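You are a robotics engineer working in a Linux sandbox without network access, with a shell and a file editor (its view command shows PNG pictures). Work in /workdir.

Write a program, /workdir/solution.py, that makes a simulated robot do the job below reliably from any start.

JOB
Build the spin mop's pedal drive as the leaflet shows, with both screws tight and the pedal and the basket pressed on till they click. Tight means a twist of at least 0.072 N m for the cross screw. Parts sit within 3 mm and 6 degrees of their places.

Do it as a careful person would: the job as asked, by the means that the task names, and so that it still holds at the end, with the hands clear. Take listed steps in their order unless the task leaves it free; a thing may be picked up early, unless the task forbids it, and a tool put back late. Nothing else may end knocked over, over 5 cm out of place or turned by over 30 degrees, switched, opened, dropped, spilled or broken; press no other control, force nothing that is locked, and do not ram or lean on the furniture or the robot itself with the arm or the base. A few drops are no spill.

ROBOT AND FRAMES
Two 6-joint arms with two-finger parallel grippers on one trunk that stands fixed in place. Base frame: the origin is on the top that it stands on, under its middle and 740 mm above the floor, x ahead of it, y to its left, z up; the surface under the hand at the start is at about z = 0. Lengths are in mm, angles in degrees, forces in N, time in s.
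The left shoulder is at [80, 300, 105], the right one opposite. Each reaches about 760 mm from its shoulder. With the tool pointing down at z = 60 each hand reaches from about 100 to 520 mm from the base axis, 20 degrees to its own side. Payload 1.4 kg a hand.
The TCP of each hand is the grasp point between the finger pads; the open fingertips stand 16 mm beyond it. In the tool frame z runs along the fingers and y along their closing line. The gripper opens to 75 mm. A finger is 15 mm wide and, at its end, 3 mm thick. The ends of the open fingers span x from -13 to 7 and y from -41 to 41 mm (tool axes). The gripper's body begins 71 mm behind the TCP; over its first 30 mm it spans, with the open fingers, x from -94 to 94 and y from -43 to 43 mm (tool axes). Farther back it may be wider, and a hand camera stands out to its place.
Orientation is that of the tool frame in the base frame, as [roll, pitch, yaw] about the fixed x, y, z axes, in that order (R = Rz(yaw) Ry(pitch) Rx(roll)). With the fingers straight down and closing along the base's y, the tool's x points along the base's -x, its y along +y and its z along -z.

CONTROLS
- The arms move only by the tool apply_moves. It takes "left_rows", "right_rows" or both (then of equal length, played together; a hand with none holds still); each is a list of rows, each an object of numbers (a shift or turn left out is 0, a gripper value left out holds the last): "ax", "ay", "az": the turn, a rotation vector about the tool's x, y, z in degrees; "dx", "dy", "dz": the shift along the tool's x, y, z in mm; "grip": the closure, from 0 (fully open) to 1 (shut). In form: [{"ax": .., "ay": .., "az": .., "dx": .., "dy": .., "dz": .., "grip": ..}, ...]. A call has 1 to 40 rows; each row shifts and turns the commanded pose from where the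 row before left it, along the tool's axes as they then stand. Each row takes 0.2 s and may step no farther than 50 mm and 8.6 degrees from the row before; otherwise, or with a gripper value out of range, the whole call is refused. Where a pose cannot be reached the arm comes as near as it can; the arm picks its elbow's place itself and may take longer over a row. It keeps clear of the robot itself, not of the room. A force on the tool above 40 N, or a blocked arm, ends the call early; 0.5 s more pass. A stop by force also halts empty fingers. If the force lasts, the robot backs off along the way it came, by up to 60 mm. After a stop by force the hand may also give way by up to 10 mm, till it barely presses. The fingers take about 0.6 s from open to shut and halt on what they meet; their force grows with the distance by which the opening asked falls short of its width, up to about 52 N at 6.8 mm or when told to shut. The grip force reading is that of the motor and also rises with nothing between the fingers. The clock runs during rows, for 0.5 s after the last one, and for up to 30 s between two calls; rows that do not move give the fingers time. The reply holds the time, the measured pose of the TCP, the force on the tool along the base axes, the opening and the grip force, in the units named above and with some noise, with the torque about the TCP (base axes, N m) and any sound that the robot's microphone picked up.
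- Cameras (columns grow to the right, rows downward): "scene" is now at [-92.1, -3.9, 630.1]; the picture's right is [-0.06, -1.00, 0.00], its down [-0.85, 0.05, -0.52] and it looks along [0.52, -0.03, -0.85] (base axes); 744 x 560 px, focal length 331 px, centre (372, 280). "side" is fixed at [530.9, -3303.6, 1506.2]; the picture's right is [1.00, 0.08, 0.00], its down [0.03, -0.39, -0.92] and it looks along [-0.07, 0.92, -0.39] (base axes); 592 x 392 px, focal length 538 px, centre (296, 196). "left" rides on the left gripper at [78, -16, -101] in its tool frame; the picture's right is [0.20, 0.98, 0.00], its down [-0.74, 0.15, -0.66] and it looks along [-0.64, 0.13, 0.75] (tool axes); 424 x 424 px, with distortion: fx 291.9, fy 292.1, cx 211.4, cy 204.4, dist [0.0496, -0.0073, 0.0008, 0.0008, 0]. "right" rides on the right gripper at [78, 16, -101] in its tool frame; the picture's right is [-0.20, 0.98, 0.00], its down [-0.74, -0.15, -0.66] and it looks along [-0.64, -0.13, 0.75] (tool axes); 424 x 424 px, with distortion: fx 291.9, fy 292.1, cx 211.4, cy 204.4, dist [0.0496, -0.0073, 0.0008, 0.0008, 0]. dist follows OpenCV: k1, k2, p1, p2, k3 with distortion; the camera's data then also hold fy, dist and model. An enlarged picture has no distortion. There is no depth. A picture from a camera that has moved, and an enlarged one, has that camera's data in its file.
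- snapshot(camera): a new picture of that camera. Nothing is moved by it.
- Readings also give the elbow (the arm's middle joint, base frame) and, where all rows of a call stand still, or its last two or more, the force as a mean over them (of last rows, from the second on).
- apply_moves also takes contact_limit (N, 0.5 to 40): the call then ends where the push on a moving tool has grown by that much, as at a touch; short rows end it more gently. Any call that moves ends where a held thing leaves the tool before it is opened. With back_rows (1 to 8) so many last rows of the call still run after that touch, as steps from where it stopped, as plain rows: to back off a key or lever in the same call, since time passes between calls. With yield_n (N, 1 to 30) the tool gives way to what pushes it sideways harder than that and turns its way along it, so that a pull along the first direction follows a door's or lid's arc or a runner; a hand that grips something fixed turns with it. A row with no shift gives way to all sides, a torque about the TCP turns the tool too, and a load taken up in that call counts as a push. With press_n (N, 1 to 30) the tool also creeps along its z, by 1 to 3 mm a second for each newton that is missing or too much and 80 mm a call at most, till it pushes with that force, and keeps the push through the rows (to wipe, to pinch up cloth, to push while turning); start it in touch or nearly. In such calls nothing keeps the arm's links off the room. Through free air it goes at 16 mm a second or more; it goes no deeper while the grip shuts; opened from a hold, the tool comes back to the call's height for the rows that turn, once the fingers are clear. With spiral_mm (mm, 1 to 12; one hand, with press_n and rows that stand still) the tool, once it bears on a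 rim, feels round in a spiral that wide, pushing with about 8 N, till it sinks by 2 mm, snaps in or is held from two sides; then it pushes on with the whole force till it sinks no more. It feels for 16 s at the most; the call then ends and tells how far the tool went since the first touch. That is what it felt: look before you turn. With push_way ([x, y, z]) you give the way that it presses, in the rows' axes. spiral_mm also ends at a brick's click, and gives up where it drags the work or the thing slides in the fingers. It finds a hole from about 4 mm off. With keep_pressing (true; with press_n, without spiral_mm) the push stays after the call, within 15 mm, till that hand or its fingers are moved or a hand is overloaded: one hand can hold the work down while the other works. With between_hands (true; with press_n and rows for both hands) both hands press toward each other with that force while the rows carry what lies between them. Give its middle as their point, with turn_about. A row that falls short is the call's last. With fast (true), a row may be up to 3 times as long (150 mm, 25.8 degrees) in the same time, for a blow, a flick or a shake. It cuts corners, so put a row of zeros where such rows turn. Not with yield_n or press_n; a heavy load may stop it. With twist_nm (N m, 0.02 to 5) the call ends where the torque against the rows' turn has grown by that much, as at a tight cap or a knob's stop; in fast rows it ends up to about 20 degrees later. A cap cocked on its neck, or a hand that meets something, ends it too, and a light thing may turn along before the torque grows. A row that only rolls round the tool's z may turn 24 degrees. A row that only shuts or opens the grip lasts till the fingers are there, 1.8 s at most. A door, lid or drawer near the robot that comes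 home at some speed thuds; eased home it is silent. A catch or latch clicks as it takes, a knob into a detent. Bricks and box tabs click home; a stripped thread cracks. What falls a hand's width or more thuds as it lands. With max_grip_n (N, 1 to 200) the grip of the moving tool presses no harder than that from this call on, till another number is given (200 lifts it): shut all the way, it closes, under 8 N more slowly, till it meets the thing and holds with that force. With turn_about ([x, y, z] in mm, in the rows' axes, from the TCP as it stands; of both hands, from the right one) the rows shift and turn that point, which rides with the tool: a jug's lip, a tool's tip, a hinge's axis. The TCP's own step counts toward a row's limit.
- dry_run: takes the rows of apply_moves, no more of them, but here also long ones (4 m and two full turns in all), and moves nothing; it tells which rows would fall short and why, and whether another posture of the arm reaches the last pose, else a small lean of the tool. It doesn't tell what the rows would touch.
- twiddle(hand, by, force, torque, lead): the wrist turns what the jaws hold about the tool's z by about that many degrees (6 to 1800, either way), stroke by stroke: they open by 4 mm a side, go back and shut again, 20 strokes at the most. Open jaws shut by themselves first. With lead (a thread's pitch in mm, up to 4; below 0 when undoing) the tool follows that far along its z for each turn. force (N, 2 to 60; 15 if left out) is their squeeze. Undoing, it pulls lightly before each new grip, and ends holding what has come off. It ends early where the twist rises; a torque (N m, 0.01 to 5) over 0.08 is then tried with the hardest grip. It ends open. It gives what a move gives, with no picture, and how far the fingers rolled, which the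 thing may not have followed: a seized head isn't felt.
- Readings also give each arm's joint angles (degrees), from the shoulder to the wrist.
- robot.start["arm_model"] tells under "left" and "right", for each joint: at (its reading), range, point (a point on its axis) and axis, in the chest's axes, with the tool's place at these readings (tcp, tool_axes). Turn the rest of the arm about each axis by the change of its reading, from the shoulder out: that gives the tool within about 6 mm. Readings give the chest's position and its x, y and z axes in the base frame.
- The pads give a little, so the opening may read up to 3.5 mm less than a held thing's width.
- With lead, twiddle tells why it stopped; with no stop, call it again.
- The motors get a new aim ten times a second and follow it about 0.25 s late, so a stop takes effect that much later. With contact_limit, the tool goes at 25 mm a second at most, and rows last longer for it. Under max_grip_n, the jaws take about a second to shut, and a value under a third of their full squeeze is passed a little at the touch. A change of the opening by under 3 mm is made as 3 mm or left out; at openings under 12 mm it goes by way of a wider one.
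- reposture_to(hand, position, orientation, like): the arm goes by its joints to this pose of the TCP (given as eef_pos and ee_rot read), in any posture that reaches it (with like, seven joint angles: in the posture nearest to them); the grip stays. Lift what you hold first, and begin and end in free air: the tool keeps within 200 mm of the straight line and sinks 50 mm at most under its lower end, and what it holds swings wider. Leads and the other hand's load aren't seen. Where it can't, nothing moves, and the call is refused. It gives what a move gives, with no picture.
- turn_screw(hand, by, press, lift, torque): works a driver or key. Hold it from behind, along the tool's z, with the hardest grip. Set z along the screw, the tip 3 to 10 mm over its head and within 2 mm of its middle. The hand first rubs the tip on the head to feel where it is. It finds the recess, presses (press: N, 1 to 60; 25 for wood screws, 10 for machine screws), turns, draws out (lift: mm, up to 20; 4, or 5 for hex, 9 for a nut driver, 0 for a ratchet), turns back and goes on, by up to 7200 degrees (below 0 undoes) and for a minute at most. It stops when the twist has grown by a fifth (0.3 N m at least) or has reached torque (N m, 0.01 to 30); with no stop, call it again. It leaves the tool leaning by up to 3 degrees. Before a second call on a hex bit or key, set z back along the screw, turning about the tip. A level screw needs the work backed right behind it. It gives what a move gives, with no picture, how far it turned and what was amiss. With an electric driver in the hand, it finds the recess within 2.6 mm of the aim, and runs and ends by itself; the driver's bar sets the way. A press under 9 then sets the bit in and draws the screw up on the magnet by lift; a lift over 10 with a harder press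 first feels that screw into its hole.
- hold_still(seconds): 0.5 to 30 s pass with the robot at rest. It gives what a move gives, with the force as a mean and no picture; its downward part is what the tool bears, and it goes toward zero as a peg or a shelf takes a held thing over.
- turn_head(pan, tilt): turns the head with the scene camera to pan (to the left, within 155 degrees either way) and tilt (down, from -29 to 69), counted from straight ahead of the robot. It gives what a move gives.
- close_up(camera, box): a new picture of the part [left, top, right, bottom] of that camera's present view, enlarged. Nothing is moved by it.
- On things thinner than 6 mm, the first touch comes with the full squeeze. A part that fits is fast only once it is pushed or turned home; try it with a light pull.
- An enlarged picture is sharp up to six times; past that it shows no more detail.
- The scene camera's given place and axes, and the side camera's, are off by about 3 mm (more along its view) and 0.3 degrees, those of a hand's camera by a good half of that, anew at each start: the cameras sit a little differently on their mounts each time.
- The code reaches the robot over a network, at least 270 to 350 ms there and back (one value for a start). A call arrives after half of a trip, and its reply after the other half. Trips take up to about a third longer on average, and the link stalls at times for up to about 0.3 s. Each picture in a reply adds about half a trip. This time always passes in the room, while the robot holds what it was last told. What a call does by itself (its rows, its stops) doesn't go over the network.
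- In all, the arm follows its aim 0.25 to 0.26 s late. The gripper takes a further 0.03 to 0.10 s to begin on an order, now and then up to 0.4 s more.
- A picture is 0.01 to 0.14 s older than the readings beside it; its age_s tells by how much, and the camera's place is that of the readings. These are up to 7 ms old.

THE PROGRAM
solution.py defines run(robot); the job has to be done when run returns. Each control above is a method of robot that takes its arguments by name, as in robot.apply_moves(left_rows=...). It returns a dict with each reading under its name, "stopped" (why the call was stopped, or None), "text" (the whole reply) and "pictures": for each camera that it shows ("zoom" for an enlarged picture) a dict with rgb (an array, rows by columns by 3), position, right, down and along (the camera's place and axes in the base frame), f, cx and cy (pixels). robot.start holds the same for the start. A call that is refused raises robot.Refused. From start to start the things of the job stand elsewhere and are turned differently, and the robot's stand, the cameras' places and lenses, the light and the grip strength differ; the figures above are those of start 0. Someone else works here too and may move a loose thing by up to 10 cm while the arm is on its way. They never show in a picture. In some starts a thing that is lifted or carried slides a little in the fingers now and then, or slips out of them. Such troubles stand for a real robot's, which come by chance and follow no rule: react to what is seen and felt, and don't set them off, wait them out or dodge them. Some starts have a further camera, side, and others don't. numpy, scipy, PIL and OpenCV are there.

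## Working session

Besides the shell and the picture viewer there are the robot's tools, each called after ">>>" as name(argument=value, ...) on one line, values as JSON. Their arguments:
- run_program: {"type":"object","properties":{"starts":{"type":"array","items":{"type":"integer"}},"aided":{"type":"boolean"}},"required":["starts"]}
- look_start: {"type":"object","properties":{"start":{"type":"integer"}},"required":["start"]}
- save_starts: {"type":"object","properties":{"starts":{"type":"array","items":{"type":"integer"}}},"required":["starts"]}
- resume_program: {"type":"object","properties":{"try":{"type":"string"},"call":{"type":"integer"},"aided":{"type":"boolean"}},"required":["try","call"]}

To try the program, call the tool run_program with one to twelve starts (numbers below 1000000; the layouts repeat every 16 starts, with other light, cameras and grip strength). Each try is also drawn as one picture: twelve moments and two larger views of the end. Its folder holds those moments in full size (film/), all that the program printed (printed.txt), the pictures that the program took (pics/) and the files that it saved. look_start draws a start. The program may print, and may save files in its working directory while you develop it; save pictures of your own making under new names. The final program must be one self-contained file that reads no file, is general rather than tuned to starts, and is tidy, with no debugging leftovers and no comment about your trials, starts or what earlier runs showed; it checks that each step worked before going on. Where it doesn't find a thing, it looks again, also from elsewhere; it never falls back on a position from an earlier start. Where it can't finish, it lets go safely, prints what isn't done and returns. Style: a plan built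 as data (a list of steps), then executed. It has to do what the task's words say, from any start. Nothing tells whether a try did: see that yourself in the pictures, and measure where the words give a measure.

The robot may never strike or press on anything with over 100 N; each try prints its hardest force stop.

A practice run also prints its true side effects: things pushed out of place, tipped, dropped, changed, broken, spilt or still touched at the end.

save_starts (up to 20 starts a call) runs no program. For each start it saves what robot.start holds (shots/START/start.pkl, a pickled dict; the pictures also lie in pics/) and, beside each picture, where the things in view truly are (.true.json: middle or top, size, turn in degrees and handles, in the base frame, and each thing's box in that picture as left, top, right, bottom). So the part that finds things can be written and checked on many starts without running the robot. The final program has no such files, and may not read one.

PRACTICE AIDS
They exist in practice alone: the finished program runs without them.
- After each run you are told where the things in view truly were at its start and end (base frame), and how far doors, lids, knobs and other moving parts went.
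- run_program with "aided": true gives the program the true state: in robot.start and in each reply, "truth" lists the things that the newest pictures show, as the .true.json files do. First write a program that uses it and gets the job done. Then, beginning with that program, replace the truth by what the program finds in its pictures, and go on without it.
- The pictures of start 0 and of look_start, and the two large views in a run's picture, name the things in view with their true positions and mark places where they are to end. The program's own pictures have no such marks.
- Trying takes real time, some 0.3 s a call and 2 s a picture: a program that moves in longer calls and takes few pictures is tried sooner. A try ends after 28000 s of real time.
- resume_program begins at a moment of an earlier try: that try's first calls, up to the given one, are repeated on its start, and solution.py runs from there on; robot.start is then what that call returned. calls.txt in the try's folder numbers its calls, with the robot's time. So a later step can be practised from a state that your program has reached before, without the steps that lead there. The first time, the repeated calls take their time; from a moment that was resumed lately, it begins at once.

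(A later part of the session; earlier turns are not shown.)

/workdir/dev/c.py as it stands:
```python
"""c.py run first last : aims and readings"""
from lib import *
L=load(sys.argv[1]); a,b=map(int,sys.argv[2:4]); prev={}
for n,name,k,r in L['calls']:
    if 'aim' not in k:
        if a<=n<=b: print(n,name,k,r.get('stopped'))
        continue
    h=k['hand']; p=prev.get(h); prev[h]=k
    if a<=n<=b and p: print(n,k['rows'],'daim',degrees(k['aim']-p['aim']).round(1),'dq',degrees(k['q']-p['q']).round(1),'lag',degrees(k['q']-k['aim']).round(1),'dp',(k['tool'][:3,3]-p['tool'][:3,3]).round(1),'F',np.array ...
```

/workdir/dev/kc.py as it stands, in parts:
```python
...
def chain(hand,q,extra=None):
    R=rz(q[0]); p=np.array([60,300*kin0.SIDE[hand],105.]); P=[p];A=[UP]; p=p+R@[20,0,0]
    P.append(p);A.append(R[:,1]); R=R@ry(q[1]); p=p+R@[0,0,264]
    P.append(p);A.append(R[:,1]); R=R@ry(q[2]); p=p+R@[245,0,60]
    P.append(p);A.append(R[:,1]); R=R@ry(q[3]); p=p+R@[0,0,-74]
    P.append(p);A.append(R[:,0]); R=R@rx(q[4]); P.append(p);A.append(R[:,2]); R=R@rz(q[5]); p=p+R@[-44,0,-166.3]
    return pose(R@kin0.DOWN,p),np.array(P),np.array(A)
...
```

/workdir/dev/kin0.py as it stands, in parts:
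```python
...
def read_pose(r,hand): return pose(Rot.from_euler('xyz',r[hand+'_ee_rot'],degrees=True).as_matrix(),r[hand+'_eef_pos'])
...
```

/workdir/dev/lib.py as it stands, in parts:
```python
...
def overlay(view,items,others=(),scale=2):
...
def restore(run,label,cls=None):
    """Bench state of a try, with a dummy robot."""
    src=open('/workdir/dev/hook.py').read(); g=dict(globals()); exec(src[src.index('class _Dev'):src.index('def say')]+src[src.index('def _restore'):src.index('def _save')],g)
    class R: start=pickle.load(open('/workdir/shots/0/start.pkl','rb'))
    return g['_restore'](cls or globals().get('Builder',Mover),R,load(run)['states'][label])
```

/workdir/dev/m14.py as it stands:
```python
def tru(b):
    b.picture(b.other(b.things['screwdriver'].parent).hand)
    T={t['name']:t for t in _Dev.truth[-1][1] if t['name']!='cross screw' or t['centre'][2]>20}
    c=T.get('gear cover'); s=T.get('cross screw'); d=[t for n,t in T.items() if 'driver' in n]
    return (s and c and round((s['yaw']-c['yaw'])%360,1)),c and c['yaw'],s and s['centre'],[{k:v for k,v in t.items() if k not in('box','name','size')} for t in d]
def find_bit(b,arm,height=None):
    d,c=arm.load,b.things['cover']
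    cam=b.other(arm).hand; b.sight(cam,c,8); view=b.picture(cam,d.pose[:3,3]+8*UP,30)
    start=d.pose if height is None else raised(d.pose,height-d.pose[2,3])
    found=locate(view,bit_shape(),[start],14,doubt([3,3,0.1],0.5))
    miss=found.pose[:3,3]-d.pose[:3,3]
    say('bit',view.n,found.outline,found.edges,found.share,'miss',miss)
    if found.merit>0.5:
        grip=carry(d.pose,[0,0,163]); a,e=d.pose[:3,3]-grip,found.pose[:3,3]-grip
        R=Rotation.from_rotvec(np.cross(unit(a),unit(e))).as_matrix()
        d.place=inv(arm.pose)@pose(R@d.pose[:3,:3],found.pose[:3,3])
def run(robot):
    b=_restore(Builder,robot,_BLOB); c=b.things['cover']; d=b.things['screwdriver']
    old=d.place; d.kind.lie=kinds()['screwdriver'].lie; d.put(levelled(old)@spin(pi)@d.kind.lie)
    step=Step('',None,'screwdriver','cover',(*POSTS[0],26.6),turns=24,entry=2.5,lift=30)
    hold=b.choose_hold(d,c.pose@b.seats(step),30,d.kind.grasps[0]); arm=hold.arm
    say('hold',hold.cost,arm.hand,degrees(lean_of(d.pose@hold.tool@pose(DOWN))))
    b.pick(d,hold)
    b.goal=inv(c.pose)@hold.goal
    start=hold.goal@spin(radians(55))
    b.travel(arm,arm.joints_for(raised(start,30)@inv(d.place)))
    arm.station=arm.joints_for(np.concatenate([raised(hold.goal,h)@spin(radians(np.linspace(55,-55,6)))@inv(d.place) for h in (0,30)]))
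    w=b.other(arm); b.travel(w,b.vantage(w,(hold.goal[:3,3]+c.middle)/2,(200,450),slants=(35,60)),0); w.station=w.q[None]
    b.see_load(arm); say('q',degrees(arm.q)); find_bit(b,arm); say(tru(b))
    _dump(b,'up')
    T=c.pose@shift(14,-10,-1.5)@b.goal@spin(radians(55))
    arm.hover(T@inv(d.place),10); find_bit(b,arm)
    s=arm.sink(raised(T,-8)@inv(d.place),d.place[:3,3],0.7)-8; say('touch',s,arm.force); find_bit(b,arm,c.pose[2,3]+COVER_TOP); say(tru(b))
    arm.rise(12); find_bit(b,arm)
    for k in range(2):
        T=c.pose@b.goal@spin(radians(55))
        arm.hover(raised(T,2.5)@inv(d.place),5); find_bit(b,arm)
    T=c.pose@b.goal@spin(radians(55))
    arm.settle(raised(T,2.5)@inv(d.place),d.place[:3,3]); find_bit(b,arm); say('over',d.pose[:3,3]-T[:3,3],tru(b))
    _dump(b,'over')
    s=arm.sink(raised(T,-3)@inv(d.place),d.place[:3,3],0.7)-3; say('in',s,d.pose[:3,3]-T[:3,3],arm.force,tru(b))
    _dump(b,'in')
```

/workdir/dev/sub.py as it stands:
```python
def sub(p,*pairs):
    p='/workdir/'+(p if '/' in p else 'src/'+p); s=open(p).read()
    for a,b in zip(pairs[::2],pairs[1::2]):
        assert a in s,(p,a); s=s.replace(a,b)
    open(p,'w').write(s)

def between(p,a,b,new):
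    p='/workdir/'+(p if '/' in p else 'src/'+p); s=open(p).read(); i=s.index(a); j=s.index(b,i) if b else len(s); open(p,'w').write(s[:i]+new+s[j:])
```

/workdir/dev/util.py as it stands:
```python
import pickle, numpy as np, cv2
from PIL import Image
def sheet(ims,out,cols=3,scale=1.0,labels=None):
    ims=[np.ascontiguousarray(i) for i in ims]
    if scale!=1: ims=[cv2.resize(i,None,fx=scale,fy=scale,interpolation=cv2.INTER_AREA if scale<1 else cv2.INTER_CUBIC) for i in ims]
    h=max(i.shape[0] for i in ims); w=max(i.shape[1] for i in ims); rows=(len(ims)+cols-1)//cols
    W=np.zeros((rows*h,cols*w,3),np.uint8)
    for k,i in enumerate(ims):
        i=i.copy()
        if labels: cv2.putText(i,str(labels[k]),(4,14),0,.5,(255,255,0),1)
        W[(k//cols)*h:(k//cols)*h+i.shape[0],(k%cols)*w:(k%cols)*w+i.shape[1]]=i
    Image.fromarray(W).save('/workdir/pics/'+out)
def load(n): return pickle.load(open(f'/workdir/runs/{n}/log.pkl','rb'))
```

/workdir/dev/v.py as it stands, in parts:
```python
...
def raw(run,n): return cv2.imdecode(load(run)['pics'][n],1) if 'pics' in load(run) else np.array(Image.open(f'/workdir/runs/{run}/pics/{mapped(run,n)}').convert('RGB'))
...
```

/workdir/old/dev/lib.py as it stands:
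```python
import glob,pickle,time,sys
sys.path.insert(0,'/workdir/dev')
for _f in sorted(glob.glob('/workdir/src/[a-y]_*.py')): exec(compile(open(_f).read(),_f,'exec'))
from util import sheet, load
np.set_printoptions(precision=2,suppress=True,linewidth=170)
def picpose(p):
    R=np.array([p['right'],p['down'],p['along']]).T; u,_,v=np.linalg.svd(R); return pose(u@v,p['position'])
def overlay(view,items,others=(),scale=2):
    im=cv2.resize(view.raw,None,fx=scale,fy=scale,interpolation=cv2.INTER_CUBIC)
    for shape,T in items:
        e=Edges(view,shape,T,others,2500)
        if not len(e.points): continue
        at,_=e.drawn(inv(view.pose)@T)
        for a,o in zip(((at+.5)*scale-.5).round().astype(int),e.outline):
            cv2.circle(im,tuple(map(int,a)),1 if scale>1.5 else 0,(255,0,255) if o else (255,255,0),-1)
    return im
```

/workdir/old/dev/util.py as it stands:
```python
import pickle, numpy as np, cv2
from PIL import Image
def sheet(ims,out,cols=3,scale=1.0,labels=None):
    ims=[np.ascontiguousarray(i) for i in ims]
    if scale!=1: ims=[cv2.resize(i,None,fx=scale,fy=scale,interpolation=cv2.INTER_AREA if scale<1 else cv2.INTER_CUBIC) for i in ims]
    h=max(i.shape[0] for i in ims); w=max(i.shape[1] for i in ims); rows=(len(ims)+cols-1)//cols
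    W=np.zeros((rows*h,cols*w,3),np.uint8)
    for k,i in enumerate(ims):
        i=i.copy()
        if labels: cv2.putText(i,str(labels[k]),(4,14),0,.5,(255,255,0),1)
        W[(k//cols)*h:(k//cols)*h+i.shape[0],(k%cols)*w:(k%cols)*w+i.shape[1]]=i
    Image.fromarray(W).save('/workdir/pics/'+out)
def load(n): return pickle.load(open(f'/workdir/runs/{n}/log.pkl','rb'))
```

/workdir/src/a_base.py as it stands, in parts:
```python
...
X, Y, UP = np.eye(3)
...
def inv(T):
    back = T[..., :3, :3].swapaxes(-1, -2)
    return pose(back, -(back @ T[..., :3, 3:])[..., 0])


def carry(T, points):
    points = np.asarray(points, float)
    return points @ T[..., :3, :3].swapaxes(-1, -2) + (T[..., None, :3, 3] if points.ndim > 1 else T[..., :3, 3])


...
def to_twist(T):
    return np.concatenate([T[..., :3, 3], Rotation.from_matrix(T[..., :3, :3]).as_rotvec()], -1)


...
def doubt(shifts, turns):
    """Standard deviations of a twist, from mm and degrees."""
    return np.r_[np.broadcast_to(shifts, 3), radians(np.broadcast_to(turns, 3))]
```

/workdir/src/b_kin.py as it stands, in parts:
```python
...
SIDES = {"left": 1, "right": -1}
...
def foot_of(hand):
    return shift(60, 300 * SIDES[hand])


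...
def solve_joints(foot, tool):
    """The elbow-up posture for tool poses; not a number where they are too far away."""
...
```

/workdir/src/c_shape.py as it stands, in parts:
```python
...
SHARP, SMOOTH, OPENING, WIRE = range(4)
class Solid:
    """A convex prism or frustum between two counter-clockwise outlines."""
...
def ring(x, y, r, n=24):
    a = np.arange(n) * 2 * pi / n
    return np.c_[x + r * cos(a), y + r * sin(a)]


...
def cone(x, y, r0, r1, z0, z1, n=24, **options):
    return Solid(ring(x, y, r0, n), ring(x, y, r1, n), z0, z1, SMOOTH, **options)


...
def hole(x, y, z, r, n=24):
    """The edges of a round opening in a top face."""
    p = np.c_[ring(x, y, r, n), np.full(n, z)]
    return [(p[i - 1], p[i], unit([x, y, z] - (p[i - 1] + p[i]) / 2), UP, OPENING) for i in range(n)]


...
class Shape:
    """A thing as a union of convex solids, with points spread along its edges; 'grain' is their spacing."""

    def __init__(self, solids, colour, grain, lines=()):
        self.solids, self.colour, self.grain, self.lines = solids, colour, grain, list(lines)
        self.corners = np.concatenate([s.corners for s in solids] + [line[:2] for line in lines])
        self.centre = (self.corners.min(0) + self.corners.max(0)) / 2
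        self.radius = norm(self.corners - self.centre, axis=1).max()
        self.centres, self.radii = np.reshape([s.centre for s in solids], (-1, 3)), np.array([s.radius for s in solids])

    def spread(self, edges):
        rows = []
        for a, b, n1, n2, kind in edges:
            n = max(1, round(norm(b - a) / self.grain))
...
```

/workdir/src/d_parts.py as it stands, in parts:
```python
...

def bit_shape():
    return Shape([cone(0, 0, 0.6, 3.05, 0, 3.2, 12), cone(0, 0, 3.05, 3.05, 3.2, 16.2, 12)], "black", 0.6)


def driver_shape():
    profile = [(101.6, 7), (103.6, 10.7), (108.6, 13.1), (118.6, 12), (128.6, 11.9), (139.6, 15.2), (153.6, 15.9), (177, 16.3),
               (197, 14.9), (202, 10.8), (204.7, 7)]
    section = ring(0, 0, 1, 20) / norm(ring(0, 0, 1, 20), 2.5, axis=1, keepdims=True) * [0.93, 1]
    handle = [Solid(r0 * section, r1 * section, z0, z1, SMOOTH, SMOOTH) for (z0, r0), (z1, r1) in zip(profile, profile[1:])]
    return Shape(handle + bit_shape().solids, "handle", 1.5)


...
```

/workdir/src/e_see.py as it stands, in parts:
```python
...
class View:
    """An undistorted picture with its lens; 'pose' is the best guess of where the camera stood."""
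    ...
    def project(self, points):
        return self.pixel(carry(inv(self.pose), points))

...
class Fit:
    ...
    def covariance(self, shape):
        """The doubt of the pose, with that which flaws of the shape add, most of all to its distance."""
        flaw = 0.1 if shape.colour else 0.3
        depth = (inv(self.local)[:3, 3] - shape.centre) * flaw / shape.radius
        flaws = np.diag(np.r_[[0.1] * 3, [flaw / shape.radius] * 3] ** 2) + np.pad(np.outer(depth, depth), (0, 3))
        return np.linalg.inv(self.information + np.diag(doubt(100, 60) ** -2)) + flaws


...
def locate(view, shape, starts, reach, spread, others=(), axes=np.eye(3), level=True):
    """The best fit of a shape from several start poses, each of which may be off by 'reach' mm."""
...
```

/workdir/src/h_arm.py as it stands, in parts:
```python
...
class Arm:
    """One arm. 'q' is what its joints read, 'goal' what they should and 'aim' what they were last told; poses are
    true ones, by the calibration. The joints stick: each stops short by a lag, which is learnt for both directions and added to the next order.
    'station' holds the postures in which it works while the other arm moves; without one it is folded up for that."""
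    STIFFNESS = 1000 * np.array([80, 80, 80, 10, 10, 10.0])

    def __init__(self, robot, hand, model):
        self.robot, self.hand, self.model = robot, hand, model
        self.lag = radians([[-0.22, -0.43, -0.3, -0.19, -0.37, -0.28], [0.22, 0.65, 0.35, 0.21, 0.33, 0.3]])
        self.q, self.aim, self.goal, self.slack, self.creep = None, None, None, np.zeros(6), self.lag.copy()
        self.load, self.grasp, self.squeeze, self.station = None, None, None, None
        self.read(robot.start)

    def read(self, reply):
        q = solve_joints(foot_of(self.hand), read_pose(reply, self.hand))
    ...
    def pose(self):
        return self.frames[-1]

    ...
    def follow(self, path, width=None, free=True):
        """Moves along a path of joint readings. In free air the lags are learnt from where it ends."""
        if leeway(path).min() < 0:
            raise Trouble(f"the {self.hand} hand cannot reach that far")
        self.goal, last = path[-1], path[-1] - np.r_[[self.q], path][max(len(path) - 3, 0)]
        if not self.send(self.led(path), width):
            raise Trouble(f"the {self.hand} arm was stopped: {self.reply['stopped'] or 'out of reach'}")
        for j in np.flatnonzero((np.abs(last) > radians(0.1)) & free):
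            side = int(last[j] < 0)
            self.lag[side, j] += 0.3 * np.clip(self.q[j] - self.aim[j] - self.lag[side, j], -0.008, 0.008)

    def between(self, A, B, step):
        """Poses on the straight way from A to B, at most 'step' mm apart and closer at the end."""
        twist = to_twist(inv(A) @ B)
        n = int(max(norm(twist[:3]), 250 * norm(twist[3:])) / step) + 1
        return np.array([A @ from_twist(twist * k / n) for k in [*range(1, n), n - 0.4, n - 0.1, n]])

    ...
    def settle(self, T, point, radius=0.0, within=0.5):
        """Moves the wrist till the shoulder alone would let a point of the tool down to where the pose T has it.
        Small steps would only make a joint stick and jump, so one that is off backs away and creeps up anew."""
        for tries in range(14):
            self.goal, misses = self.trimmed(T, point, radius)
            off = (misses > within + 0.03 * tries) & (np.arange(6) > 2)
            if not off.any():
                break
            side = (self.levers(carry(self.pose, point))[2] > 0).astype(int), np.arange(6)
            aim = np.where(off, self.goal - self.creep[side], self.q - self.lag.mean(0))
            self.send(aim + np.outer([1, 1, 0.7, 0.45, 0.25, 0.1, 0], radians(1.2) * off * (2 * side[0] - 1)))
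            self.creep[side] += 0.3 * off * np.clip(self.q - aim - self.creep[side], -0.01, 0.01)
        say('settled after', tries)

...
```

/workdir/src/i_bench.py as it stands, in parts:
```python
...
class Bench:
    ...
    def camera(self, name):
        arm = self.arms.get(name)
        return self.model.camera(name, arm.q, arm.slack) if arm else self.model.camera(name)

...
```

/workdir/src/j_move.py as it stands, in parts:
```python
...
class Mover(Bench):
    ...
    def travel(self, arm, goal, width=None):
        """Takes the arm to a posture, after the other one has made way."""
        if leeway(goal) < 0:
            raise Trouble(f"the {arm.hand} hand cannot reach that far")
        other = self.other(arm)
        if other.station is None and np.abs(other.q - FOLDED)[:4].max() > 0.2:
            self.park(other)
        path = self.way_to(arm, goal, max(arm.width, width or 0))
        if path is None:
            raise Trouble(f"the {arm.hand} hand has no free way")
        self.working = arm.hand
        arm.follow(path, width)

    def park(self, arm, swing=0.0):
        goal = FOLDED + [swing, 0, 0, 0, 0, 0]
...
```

View /workdir/pics/a.png

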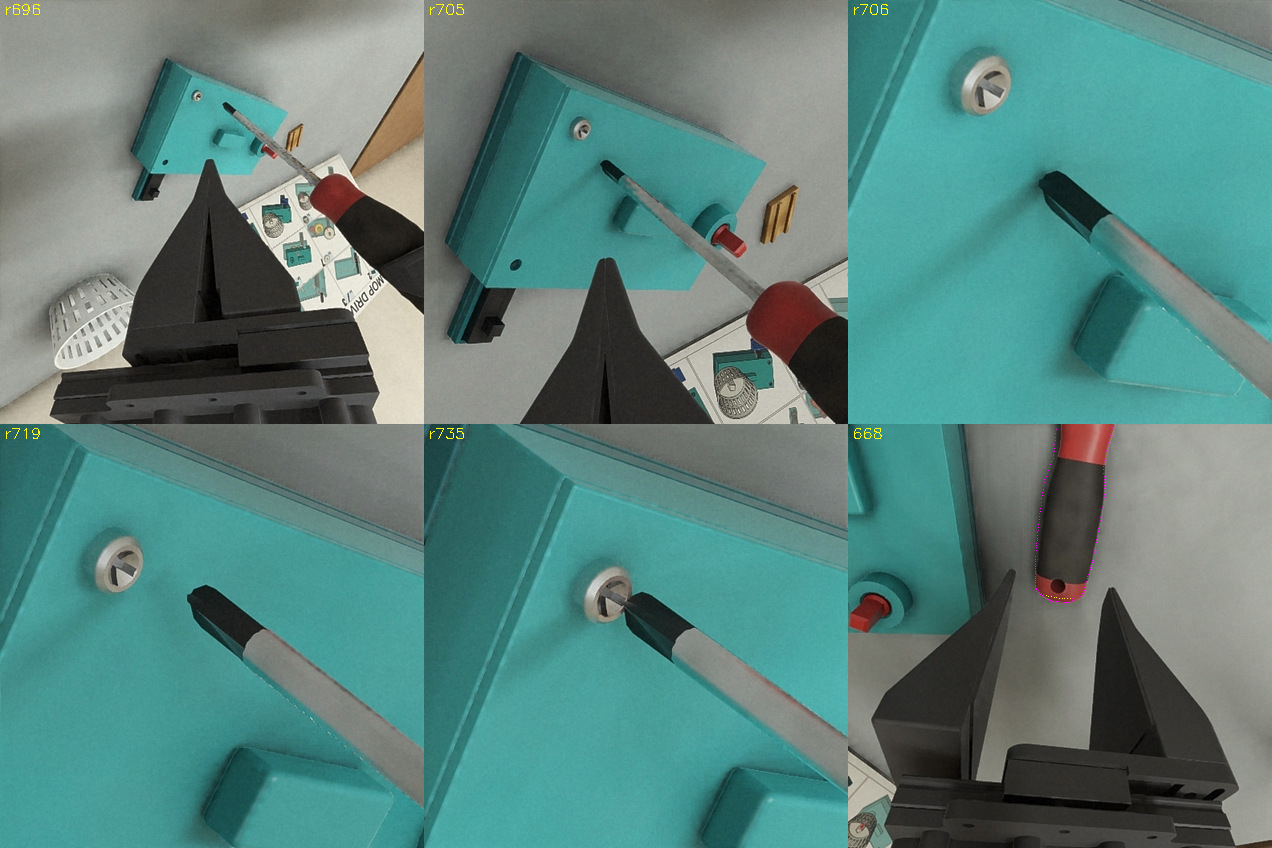

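```bash
cd /workdir/dev; cat > t34.py <<'EOF'
from lib import *
for run in sys.argv[1:]:
  L=load(run)
  for hand in SIDES:
    F=lambda q:chain(foot_of(hand),q)[-1]
    res={0:[],1:[]}; cmd=None; meas=None
    for n,name,k,r in L['calls']:
        if name=='reposture_to' and k['hand']==hand:
            P=pose(Rotation.from_euler('xyz',k['orientation'],degrees=True).as_matrix(),k['position']); cmd={0:P,1:P}; prev=P
        elif k.get('hand')==hand and 'aim' in k and cmd:
            if r['stopped']: cmd=None; continue
            D=inv(prev)@F(k['aim']); prev=F(k['aim']); cmd[0]=cmd[0]@D
            R=meas[:3,:3]; cmd[1]=pose(R@D[:3,:3]@R.T@cmd[1][:3,:3],cmd[1][:3,3]+R@D[:3,3])
            for h in res: res[h].append(degrees(k['q']-solve_joints(foot_of(hand),cmd[h])))
        meas=read_pose(r,hand)
    for h in res:
        if res[h]: print(run,hand,h,len(res[h]),np.mean(res[h],0),np.std(res[h],0),res[h][-1])
EOF
python t34.py 027_start16 027_start23; python c.py 038_start16 666 719 | cut -c1-190 | sed 's/daim.*lag/lag/'
```

```text
027_start16 left 0 105 [ 0.04 -0.17  0.03 -0.   -0.11  0.03] [0.17 0.74 0.43 0.34 0.19 0.18] [ 0.52  0.33 -0.   -0.89 -0.2  -0.98]
027_start16 left 1 105 [ 0.38  0.13 -1.08  0.21  0.66 -0.24] [0.43 0.95 1.3  1.2  0.48 0.45] [ 2.27  1.21  1.12 -2.31 -1.63 -1.59]
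027_start16 right 0 150 [ 0.1  -0.05 -0.16  0.14 -0.05 -0.17] [0.47 0.66 0.7  0.99 0.26 0.59] [ 5.27  3.03 -6.93 11.12  0.86 -6.92]
027_start16 right 1 150 [-0.08  0.74  1.75 -1.47  0.6   0.35] [1.47 1.62 1.64 2.02 1.8  1.59] [ 6.15  3.36 -6.09  9.99 -0.24 -8.42]
027_start23 left 0 130 [-0.1  -0.13 -0.14  0.16 -0.03 -0.  ] [0.18 0.79 0.45 0.37 0.19 0.22] [-0.27  0.53  1.04 -0.98  0.11  0.22]
027_start23 left 1 130 [-1.15 -2.    0.8   0.88  0.79  0.75] [0.67 1.   1.05 0.86 0.67 0.59] [-0.04 -0.4   0.25  2.58 -0.16  0.05]
027_start23 right 0 103 [ 0.03 -0.2  -0.06  0.16  0.11 -0.01] [0.16 0.68 0.39 0.33 0.21 0.22] [-0.36 -0.12  0.25  0.01  0.25  0.25]
027_start23 right 1 103 [-0.62  1.05 -1.38  0.22 -0.74  1.04] [0.74 1.64 1.94 1.78 0.88 0.63] [-3.48  4.55 -1.74  0.68  2.83  3.7 ]
669 8 lag [ 0.8 -0.4 -0.8  1.   0.3 -1.6] dp [ -3.8 -10.8 -37.7] F [0. 1. 4.] w 42.6
671 7 lag [ 0.5  0.   0.1 -0.5  0.2 -1. ] dp [-1.9 -0.5  1. ] F [-0. -1. -1.] w 42.6
672 7 lag [ 0.5  0.1  0.2 -0.3  0.1 -1. ] dp [-0.1  0.2  0.2] F [0. 0. 0.] w 42.6
673 7 lag [ 0.5  0.3  0.  -0.   0.3 -1. ] dp [0.1 0.6 0. ] F [-0. -0. -1.] w 42.6
674 7 lag [ 0.3  0.2 -0.   0.1  0.6 -1.1] dp [-0.8  0.   0.6] F [-2.  2. -0.] w 42.6
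675 7 lag [ 0.3  0.2  0.1 -0.1  0.1 -0.9] dp [-1.4 -0.5  0.7] F [-2.  2. -2.] w 42.6
676 7 lag [ 0.2  0.1  0.1 -0.4  0.4 -0.8] dp [ 1.6 -0.6  0.1] F [ 0. -2.  1.] w 42.6
677 7 lag [ 0.4  0.2  0.1 -0.   0.1 -0.8] dp [-0.5  0.1  0.2] F [ 0. -1.  1.] w 42.6
678 7 lag [ 0.4  0.2  0.1 -0.1  0.2 -1. ] dp [-0.2  0.5  0.1] F [ 0. -1. -1.] w 42.6
679 7 lag [ 0.5  0.1  0.4 -0.1  0.  -0.9] dp [-1.1  1.1 -0.5] F [-0. -1. -1.] w 42.6
680 7 lag [ 0.4  0.2  0.2 -0.5  0.1 -1.3] dp [ 1.1 -1.4  0.2] F [-2.  0. -1.] w 42.6
681 1 lag [ 0.3 -0.5  0.  -0.1  0.4 -0.8] dp [ 0.5  0.  -3.1] F [0. 1. 2.] w 42.6
682 1 lag [ 0.3 -0.3  0.1 -0.2  0.4 -0.9] dp [-1.1  1.6 -7.2] F [-2.  2.  1.] w 42.6
683 1 lag [ 0.3 -0.2  0.1 -0.3  0.6 -0.9] dp [-0.3  0.7 -5.1] F [-4.  3. -1.] w 42.6
684 1 lag [ 0.3 -0.3 -0.  -0.   0.6 -1. ] dp [-0.7  1.  -4. ] F [-3.  1.  1.] w 42.6
685 1 lag [ 0.4 -0.5  0.1 -0.1  0.6 -1. ] dp [-0.   0.6 -1.7] F [-1.  1.  1.] w 42.6
686 1 lag [ 0.4 -0.5  0.1 -0.1  0.6 -1. ] dp [-0.2  0.4 -1.4] F [-1.  0.  1.] w 42.6
687 1 lag [ 0.5  0.1  0.1  0.2  0.4 -0.9] dp [ 1.4  2.4 -0.4] F [-2.  2. -0.] w 42.6
688 1 lag [ 0.6  0.1  0.1 -0.1  0.5 -1. ] dp [ 0.8 -0.1  0.1] F [-2.  2.  0.] w 32.3
689 6 lag [ 0.4  1.2  0.5  0.1  0.7 -0.8] dp [ 1.4  4.7 22.7] F [ 0.  0. -3.] w 32.3
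691 21 lag [ 0.3 -1.1  2.5 -1.3 -0.5 -1.8] dp [  10.6 -131.6  191.6] F [ 0.  2. -0.] w 32.3
692 10 lag [ 0.6 -0.4 -0.2 -0.7 -0.7 -0.9] dp [-36.1  83.9 -55. ] F [-1.  1.  0.] w 0.0
697 6 lag [-0.2  0.7  0.7  0.2  0.  -0.7] dp [ 20.   13.6 -24. ] F [ 0. -5.  0.] w 32.3
698 3 lag [-0.1  0.6  1.1 -0.5 -0.4 -1.2] dp [0.  1.8 7.2] F [-1. -3. -1.] w 32.3
701 1 lag [ 0.1 -0.8  1.2 -0.8 -0.6 -1.1] dp [-0.1  0.9 -5.8] F [1. 0. 1.] w 32.3
702 1 lag [ 0.  -1.1  1.3 -0.9 -0.5 -1. ] dp [ 0.2 -0.9 -4.6] F [-0. -1.  2.] w 32.3
703 1 lag [-0.1 -1.3  1.  -1.6  0.1 -1.1] dp [ 1.2 -1.6 -0.7] F [-1.  3.  2.] w 32.3
704 1 lag [-0.  -1.8  1.1 -2.2  0.4 -1.5] dp [ 0.3 -1.4  0. ] F [-1.  0.  4.] w 32.3
708 3 lag [ 0.1  0.2  1.5 -1.1 -0.4 -1.6] dp [-2.5  5.1  8.9] F [ 1. -6.  1.] w 32.3
709 3 lag [ 0.1  0.5  1.6 -1.1 -0.6 -1.6] dp [-0.5  0.8  3.5] F [-0. -3. -2.] w 32.3
712 6 lag [ 0.2 -1.2  2.8 -1.9 -0.9 -1.9] dp [-18.4 -15.8 -11.6] F [ 1.  2. -1.] w 32.3
713 3 lag [ 0.2  0.6  2.5 -1.5 -0.6 -1.6] dp [-0.4  2.2  9.2] F [ 1. -1. -3.] w 32.3
716 4 lag [-0.3 -0.9  2.6 -2.  -0.5 -1.8] dp [ 6.3 -0.8 -9.8] F [-1.  5. -2.] w 32.3
717 3 lag [-0.2  0.1  2.4 -1.4 -0.5 -1.6] dp [-0.5  3.8 11.6] F [-1. -1. -2.] w 32.3
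```

```bash
cd /workdir/dev; cat > t35.py <<'EOF'
from lib import *
L=load(sys.argv[1]); a,b=map(int,sys.argv[2:4])
for n,name,k,r in L['calls']:
    if a<=n<=b and 'aim' in k:
        F=lambda q:chain(foot_of(k['hand']),q)[-1]; A,Q=F(k['aim']),F(k['q'])
        print(n,k['hand'][0],k['rows'],degrees(k['q']).round(),'lag',degrees(k['q']-k['aim']).round(1),'dp',(Q-A)[:3,3].round(1),'dr',degrees(to_twist(Q@inv(A))[3:]).round(1),r[k['hand']+'_wrist_torque'])
    elif a<=n<=b: print(n,name,k)
EOF
python t35.py 038_start16 665 671; python t35.py 038_start16 689 722; python - <<'EOF'
from lib import *
L=load('038_start16')
for n,name,k,r in L['calls']:
    if n in(691,712): print(r['text'][:1500])
EOF
```

```text
666 r 9 [ -0. -35.  25. -25.  -0.  -0.] lag [ 0.2  0.2 -0.5 -0.3 -0.1 -0.3] dp [2.4 0.7 2.5] dr [ 0.1 -0.5 -0.1] [0.03, -0.02, -0.02]
667 l 14 [-49.  11.  14. -30.  -9. 107.] lag [ 0.9 -0.4  0.3  0.3  0.9 -1.6] dp [ 3.8  6.9 -0.5] dr [ 0.6 -0.8 -0.7] [0.0, -0.07, -0.03]
669 l 8 [-51.  12.  22. -41.  -8. 112.] lag [ 0.8 -0.4 -0.8  1.   0.3 -1.6] dp [4.8 3.  5.2] dr [-0.  -0.6 -0.6] [0.06, -0.08, -0.02]
671 l 7 [-50.  12.  22. -41.  -9. 111.] lag [ 0.5  0.   0.1 -0.5  0.2 -1. ] dp [ 3.5  1.4 -0.7] dr [-0.2 -0.5 -0.4] [-0.03, 0.0, 0.01]
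689 l 6 [-48.  14.  19. -36. -11. 100.] lag [ 0.4  1.2  0.5  0.1  0.7 -0.8] dp [ 0.5  5.8 -9.9] dr [ 1.7  0.4 -0.4] [0.0, 0.0, 0.0]
691 l 21 [-84.  11.   1. -68.  61.  33.] lag [ 0.3 -1.1  2.5 -1.3 -0.5 -1.8] dp [ 1.1  5.6 -5.9] dr [ 1.6 -0.2 -0.7] [0.0, 0.03, 0.0]
692 r 10 [ -3. -15.  27. -11.  40.  22.] lag [ 0.6 -0.4 -0.2 -0.7 -0.7 -0.9] dp [1.7 0.4 0.4] dr [-0.8 -0.7 -0. ] [-0.05, -0.01, 0.01]
697 l 6 [-79.   6.  16. -86.  54.  24.] lag [-0.2  0.7  0.7  0.2  0.  -0.7] dp [ -1.3   0.4 -10.7] dr [ 2.2  0.  -0.3] [0.03, 0.04, 0.04]
698 l 3 [-79.   4.  16. -87.  53.  24.] lag [-0.1  0.6  1.1 -0.5 -0.4 -1.2] dp [ -0.8   0.  -11.2] dr [ 2.2 -0.1 -0.7] [-0.01, -0.01, 0.03]
701 l 1 [-80.   5.  16. -87.  53.  24.] lag [ 0.1 -0.8  1.2 -0.8 -0.6 -1.1] dp [-0.3  3.  -0.5] dr [ 0.5 -0.3 -0.7] [0.06, 0.04, 0.01]
702 l 1 [-80.   5.  17. -87.  53.  24.] lag [ 0.  -1.1  1.3 -0.9 -0.5 -1. ] dp [-1.2  3.1  1.2] dr [ 0.2 -0.3 -0.8] [0.11, 0.05, -0.08]
703 l 1 [-80.   6.  16. -88.  54.  24.] lag [-0.1 -1.3  1.  -1.6  0.1 -1.1] dp [-0.3  2.9  6.6] dr [-0.8 -0.8 -0.2] [0.12, 0.06, -0.03]
704 l 1 [-80.   6.  16. -88.  54.  23.] lag [-0.  -1.8  1.1 -2.2  0.4 -1.5] dp [ 0.4  3.5 12.2] dr [-1.5 -1.3 -0.1] [0.1, 0.02, -0.07]
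708 l 3 [-79.   4.  17. -87.  53.  23.] lag [ 0.1  0.2  1.5 -1.1 -0.4 -1.6] dp [ 0.5  1.5 -9.9] dr [ 2.  -0.3 -0.7] [0.08, 0.0, 0.03]
709 l 3 [-79.   4.  17. -87.  53.  23.] lag [ 0.1  0.5  1.6 -1.1 -0.6 -1.6] dp [  0.5   0.6 -12.4] dr [ 2.3 -0.2 -0.8] [-0.03, -0.03, 0.04]
712 l 6 [-83.   7.  14. -84.  56.  26.] lag [ 0.2 -1.2  2.8 -1.9 -0.9 -1.9] dp [-0.1  5.6 -6.7] dr [ 1.4 -0.4 -1.1] [0.01, -0.01, -0.07]
713 l 3 [-83.   6.  13. -84.  56.  27.] lag [ 0.2  0.6  2.5 -1.5 -0.6 -1.6] dp [  0.4   1.7 -18.8] dr [ 3.  -0.2 -0.8] [0.05, 0.03, -0.06]
716 l 4 [-82.   8.  13. -84.  56.  27.] lag [-0.3 -0.9  2.6 -2.  -0.5 -1.8] dp [-2.9  3.3 -6.4] dr [ 1.2 -0.5 -1.2] [-0.01, 0.03, -0.01]
717 l 3 [-82.   6.  13. -84.  56.  27.] lag [-0.2  0.1  2.4 -1.4 -0.5 -1.6] dp [ -2.5   1.8 -14.6] dr [ 2.5 -0.2 -1.1] [-0.02, 0.01, -0.02]
720 l 7 [-82.   6.  15. -86.  55.  26.] lag [ 0.  -0.2  1.8 -1.5 -0.4 -1.3] dp [-0.3  1.8 -7.9] dr [ 1.2 -0.3 -0.7] [-0.09, -0.03, 0.03]
721 l 7 [-82.   6.  16. -88.  55.  25.] lag [ 0.1 -0.2  1.5 -2.3 -0.2 -1.6] dp [ 1.1  0.8 -3.1] dr [ 0.4 -0.7 -0.4] [0.03, 0.0, 0.03]
722 l 7 [-82.   6.  16. -90.  55.  24.] lag [-0.1 -0.2  0.8 -1.5  0.6 -1.1] dp [0.5 1.4 0.5] dr [ 0.1 -0.8  0.2] [0.01, 0.04, 0.01]
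t: 1142.5
left_eef_pos: [242.3, -133.2, 243.8]
left_ee_rot: [-168.4, 74.0, 173.4]
left_contact_force: [0.5, 2.0, -0.5]
left_wrist_torque: [0.0, 0.03, 0.0]
left_width: 32.3
left_grip_force: 51.8
left_joint angles: [83.7, 11.4, 0.0, 90.5, 21.7, 150.8, 33.4]
left_elbow: [68.2, 227.9, 364.2]
right_eef_pos: [261.0, -301.3, 203.2]
right_ee_rot: [-179.6, 35.7, 179.9]
right_contact_force: [1.1, 0.2, 1.0]
right_wrist_torque: [0.03, -0.05, 0.0]
right_width: 39.5
right_grip_force: 0.0
right_joint angles: [0.1, -35.5, 0.0, 114.9, 64.9, 90.6, 0.2]
right_elbow: [-73.0, -299.9, 320.2]
left joints allow a turn about the tool's z of: [150.0, -80.0]
chest position: [-0.0, 0.0, 105.0]
chest axes: [[1.0, 0.0, 0.0], [0.0, 1.0, 0.0], [0.0, 0.0, 1.0]]
head pan, tilt: [-7.6, 65.4]
stops so far: 1, the hardest at 40 N
t: 1165.5
left_eef_pos: [241.9, -131.0, 216.9]
left_ee_rot: [-166.4, 74.9, 170.1]
left_contact_force: [0.8, 2.4, -1.2]
left_wrist_torque: [0.01, -0.01, -0.07]
left_width: 32.3
left_grip_force: 51.4
left_joint angles: [82.8, 7.5, 0.0, 103.5, 5.9, 145.9, 26.4]
left_elbow: [67.0, 246.1, 366.8]
right_eef_pos: [224.3, -214.9, 158.1]
right_ee_rot: [142.1, 13.2, -166.1]
right_contact_force: [1.1, 0.7, 1.3]
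right_wrist_torque: [-0.08, -0.01, -0.05]
right_width: 0.0
right_grip_force: 40.0
right_joint angles: [-3.1, -15.3, 0.0, 116.7, 79.2, 50.2, -21.8]
right_elbow: [10.1, -297.0, 360.0]
left joints allow a turn about the tool's z of: [150.0, -90.0]
chest position: [-0.0, 0.0, 105.0]
chest axes: [[1.0, 0.0, 0.0], [0.0, 1.0, 0.0], [0.0, 0.0, 1.0]]
head pan, tilt: [-7.6, 65.4]
stops so far: 1, the hardest at 40 N
```

```bash
cd /workdir/dev; sed -n 1,85p ../src/c_shape.py | grep -n "def \|class \|SHARP" ; cat > t36.py <<'EOF'
from lib import *
from v import raw
run='038_start16'; L=load(run); b=restore(run,'over'); d=b.things['screwdriver']; c=b.things['cover']
def view(n,s=1):
    k=L['reads'][n]['cam']; im=cv2.resize(raw(run,n),None,fx=s,fy=s,interpolation=cv2.INTER_AREA)
    return View(dict(rgb=im,f=k['f']*s,cx=k['cx']*s,cy=k['cy']*s),b.camera('right'),b.lenses['right'].white)
def tool(n): return [k['tool'] for m,_,k,r in L['calls'] if m<n and k.get('hand')=='left' and 'tool' in k][-1]
shapes={'old':bit_shape(),
 'new':Shape([cone(0,0,.7,2.5,0,3.0,12),cone(0,0,2.5,3.05,3,12,12),cone(0,0,3.05,3.05,12,16.2,12)],'black',.6),
 'shaft':Shape([Solid(ring(0,0,a,12),ring(0,0,e,12),z0,z1,SMOOTH,SMOOTH) for a,e,z0,z1 in((.7,2.6,0,3),(2.6,3.05,3,12),(3.05,3.05,12,40))],None,.6,hole(0,0,16.2,3.1))}
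ims=[]
for name,S in shapes.items():
  for s in (1,.5):
    out=[]
    for n in (695,700,706,711,719,735):
        v=view(n,s); T=tool(n)@d.place; f=locate(v,S,[T],14,doubt([3,3,.1],[3,3,.1]))
        out.append(f'{f.merit:.2f} {(f.pose-T)[:2,3].round(1)}')
        if s==1 and n in(706,719): 
            im=overlay(v,[(S,f.pose)],scale=2); p=(v.project(carry(f.pose,[0,0,8]))*2).astype(int); ims.append(im[p[1]-150:p[1]+150,p[0]-150:p[0]+150])
    print(name,s,*out)
sheet(ims,'a.png',3,1,[k for k in shapes for _ in (0,1)])
EOF
python t36.py
```

```text
3:SHARP, SMOOTH, OPENING, WIRE = range(4)
6:class Solid:
9:    def __init__(self, low, high, z0, z1, sides=SHARP, rims=SHARP, edged=True, frame=np.eye(4)):
24:    def contains(self, points):
27:    def hides(self, points, ways):
34:def rect(x0, x1, y0, y1):
38:def square(half):
42:def bevelled(half_x, half_y, bevel):
48:def ring(x, y, r, n=24):
53:def box(x0, x1, y0, y1, z0, z1, **options):
57:def cone(x, y, r0, r1, z0, z1, n=24, **options):
61:def tooth(root, tip, widths=(2.1, 1.8, 0.7)):
67:def gear(teeth, z0, z1, phase=0.0):
75:def hole(x, y, z, r, n=24):
81:def wire(path, radius):
old 1 0.40 [2.1 3.7] 0.45 [0.2 1.4] 0.54 [1.4 2.5] 0.40 [1.4 3.6] 0.50 [1.  3.1] 0.74 [3.2 5.1]
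old 0.5 0.56 [1.8 3.6] 0.55 [1.  2.4] 0.59 [1.7 2.9] 0.66 [1.5 3.8] 0.69 [0.8 3. ] 0.87 [3.2 5.2]
new 1 0.48 [0.9 3.4] 0.50 [0.1 2.3] 0.58 [1.1 3.1] 0.50 [0.3 3.4] 0.50 [0.  2.9] 0.60 [-0.1 -0. ]
new 0.5 0.74 [1.4 3.9] 0.74 [0.3 2.5] 0.81 [1.6 3.6] 0.74 [0.9 4. ] 0.75 [0.7 3.6] 0.73 [-0.6 -0.5]
shaft 1 0.72 [1.3 3.4] 0.79 [0.7 2.6] 0.71 [1.6 3.4] 0.77 [1.  3.6] 0.77 [0.5 3. ] 0.78 [-0.9 -0. ]
shaft 0.5 0.85 [1.6 3.9] 0.89 [0.8 2.6] 0.85 [1.7 3.7] 0.89 [1.1 3.7] 0.78 [0.6 3.1] 0.90 [2.8 4.6]
```

View /workdir/pics/a.png

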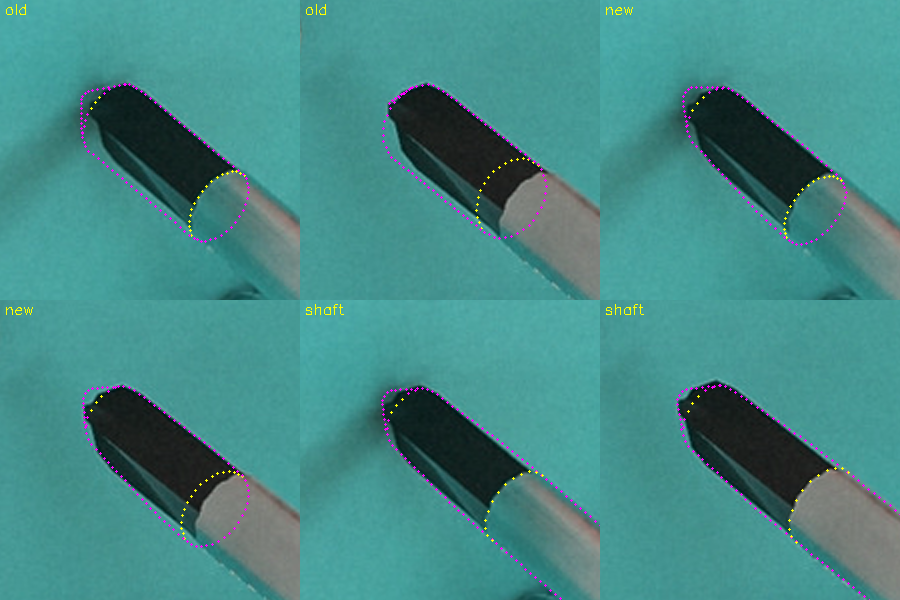

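```bash
cd /workdir/dev; python - <<'EOF'
from sub import *
between('dev/t36.py',"shapes={","ims=[]","""mk=lambda col,top:Shape([Solid(ring(0,0,a,12),ring(0,0,e,12),z0,z1,SMOOTH,SMOOTH) for a,e,z0,z1 in((.7,2.7,0,2.4),(2.7,3.0,2.4,12),(3.0,3.0,12,top))],col,.6,hole(0,0,15.4,3.05))
shapes={'none':mk(None,35),'black':mk('black',35),'short':mk('black',22)}
""")
EOF
python t36.py
```

```text
none 1 0.71 [1.5 3.6] 0.76 [0.6 2.5] 0.71 [2.1 3.9] 0.75 [1.2 3.8] 0.79 [0.7 3.2] 0.82 [-0.6  0.4]
none 0.5 0.81 [1.8 3.9] 0.86 [0.9 2.8] 0.86 [2.1 4. ] 0.84 [1.2 3.9] 0.81 [0.9 3.4] 0.92 [3.2 5.1]
black 1 0.67 [1.6 3.6] 0.68 [0.7 2.4] 0.72 [1.8 3.5] 0.70 [1.1 3.7] 0.75 [0.8 3.1] 0.80 [-0.6  0.3]
black 0.5 0.82 [1.9 3.9] 0.79 [0.9 2.7] 0.85 [2.1 3.8] 0.80 [1.3 3.9] 0.81 [0.9 3.3] 0.89 [3.1 5.4]
short 1 0.54 [1.5 3.7] 0.62 [0.7 2.5] 0.63 [1.8 3.5] 0.69 [1.1 3.6] 0.71 [0.5 3. ] 0.69 [-0.5  0.3]
short 0.5 0.82 [1.9 4. ] 0.78 [0.9 2.8] 0.80 [1.9 3.6] 0.76 [1.2 4. ] 0.85 [0.9 3.4] 0.84 [3.1 5.4]
```

View /workdir/pics/a.png

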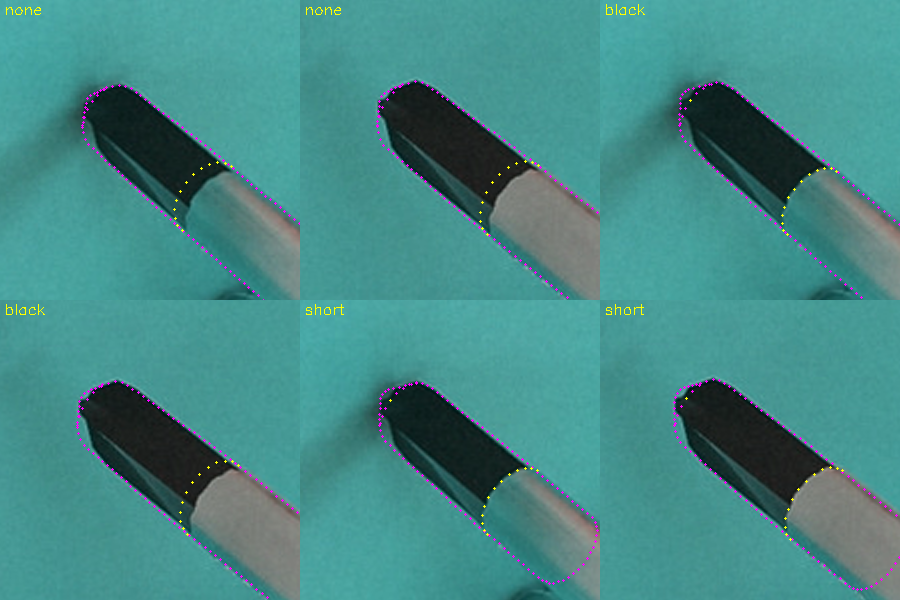

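```bash
cd /workdir; cat > /tmp/e.py <<'EOF'
import sys; sys.path.insert(0,'/workdir/dev')
from sub import *
between('h_arm.py','        for j in np.flatnonzero((np.abs(last)','    def between(','''        self.learn(last * free)

    def learn(self, last):
        """Learns the lags of the joints that have just moved by 'last' in free air.
        A large surprise comes from a load or a drift of the aim, and so holds for both directions."""
        side = (last < 0).astype(int), np.arange(6)
        surprise = (np.abs(last) > radians(0.1)) * np.clip(self.q - self.aim - self.lag[side], -0.02, 0.02)
        usual = np.clip(surprise, -0.006, 0.006)
        self.lag[side] += 0.2 * usual
        self.lag += surprise - 0.85 * usual

    def refresh(self):
        """Forgets the aim and the lags, which loads and contacts have shifted."""
        self.aim, self.lag = None, self.LAG.copy()

''')
sub('h_arm.py',
'''        self.lag = radians([[-0.22, -0.43, -0.3, -0.19, -0.37, -0.28], [0.22, 0.65, 0.35, 0.21, 0.33, 0.3]])
        self.q, self.aim, self.goal, self.slack, self.creep = None, None, None, np.zeros(6), self.lag.copy()
''','''        self.lag, self.creep = self.LAG.copy(), self.LAG - self.LAG.mean(0)
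        self.q, self.aim, self.goal, self.slack = None, None, None, np.zeros(6)
''',
'''10, 10, 10.0])
''','''10, 10, 10.0])
    LAG = radians([[-0.22, -0.43, -0.3, -0.19, -0.37, -0.28], [0.22, 0.65, 0.35, 0.21, 0.33, 0.3]])
''',
'''            aim = np.where(off, self.goal - self.creep[side], self.q - self.lag.mean(0))
''','''            before, aim = self.q, np.where(off, self.goal - self.creep[side], self.q) - self.lag.mean(0)
''',
'''np.clip(self.q - aim - self.creep[side], -0.01, 0.01)
''','''np.clip(self.q - self.goal, -0.01, 0.01)
            self.learn((self.q - before) * ~off * (np.abs(self.q - before) > radians(0.3)))
''')
sub('j_move.py','''        self.working = arm.hand
''','''        self.working = arm.hand
        if not arm.load:
            arm.refresh()
''')
between('d_parts.py','def bit_shape','def driver_shape','''def turned_solids(profile, section):
    return [Solid(r0 * section, r1 * section, z0, z1, SMOOTH, SMOOTH) for (z0, r0), (z1, r1) in zip(profile, profile[1:])]


def bit_shape(length=35):
    return Shape(turned_solids([(0, 0.7), (2.4, 2.7), (12, 3), (length, 3)], ring(0, 0, 1, 12)), "black", 0.6, hole(0, 0, 15.9, 3.05))


''')
sub('d_parts.py','''    handle = [Solid(r0 * section, r1 * section, z0, z1, SMOOTH, SMOOTH) for (z0, r0), (z1, r1) in zip(profile, profile[1:])]
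    return Shape(handle + bit_shape().solids, "handle", 1.5)''','''    return Shape(turned_solids(profile, section) + bit_shape(16).solids, "handle", 1.5, flaw=3.0)''')
sub('c_shape.py',"""'grain' is their spacing.\"\"\"

    def __init__(self, solids, colour, grain, lines=()):
        self.solids, self.colour, self.grain, self.lines = solids, colour, grain, list(lines)
""","""'grain' is their spacing,
    and 'flaw' how far the solids may be from the real thing.\"\"\"

    def __init__(self, solids, colour, grain, lines=(), flaw=None):
        self.solids, self.colour, self.grain, self.lines = solids, colour, grain, list(lines)
        self.flaw = flaw or (0.1 if colour else 0.3)
""")
sub('e_see.py','''        flaw = 0.1 if shape.colour else 0.3
        depth = (inv(self.local)[:3, 3] - shape.centre) * flaw / shape.radius
        flaws = np.diag(np.r_[[0.1] * 3, [flaw / shape.radius] * 3]''','''        depth = (inv(self.local)[:3, 3] - shape.centre) * shape.flaw / shape.radius
        flaws = np.diag(np.r_[[0.1] * 3, [shape.flaw / shape.radius] * 3]''')
sub('dev/m14.py',"+8*UP,30)","+8*UP,55)","doubt([3,3,0.1],0.5)","doubt([3,3,0.1],[3,3,0.1])","inv(d.place),5); find","inv(d.place),11); find",
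"if k not in('box','name','size')","if k in('centre','handles','foot_top_z')","'miss',miss)","'miss',miss,'axis',degrees(found.pose[:2,2]),degrees(d.pose[:2,2]))")
EOF
python /tmp/e.py; python dev/build.py m14.py 035_start16 snug
```

```text
resume at call 665
```

>>> resume_program(try="035_start16", call=665, aided=true)

```text
start 16: the program ran to its end; ended at 1169 s after 58 calls; force stops 0; side effects: wj md driver is still touched; picture: runs/039_start16/film.png
truly, at the start (base frame, mm): gear housing middle [406.0, -62.0, 18.0], turned -104.0 degrees; toothed bar middle [83.0, 128.0, 10.0], turned 140.0 degrees; return spring middle [401.0, 127.0, 12.0], turned 106.0 degrees; yellow gear middle [336.0, -227.0, 15.0], turned -73.0 degrees; red spindle middle [394.0, -335.0, 32.0], turned -108.0 degrees; white gear middle [275.0, 192.0, 15.0], turned 54.0 degrees; gear cover middle [410.0, 322.0, 19.0], turned 103.0 degrees; spin basket middle [543.0, -256.0, 31.0], turned 88.0 degrees; pedal middle [361.0, -454.0, 8.0], turned -17.0 degrees; screw block middle [249.0, -336.0, 6.0], turned -90.0 degrees; spring rest middle [401.0, 126.0, 5.0], turned -74.0 degrees; leaflet middle [615.0, 150.0, 133.0], turned -90.0 degrees; cross screwdriver middle [200.0, -60.0, 15.0], turned -121.0 degrees
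truly, at the end (base frame, mm): gear housing middle [341.0, -89.0, 18.0], turned 65.0 degrees; toothed bar middle [334.0, -140.0, 15.0], turned 66.0 degrees; red spindle middle [337.0, -21.0, 37.0], turned -49.0 degrees; gear cover middle [314.0, -76.0, 32.0], turned 66.0 degrees; cross screw middle [253.0, -130.0, 34.0], turned -27.0 degrees; spin basket middle [543.0, -256.0, 31.0], turned 88.0 degrees; pedal middle [361.0, -454.0, 8.0], turned -17.0 degrees; cross screwdriver middle [255.0, -134.0, 145.0], turned 155.0 degrees; screw block middle [249.0, -336.0, 6.0], turned -90.0 degrees; spring rest middle [401.0, 127.0, 5.0], turned -74.0 degrees
```

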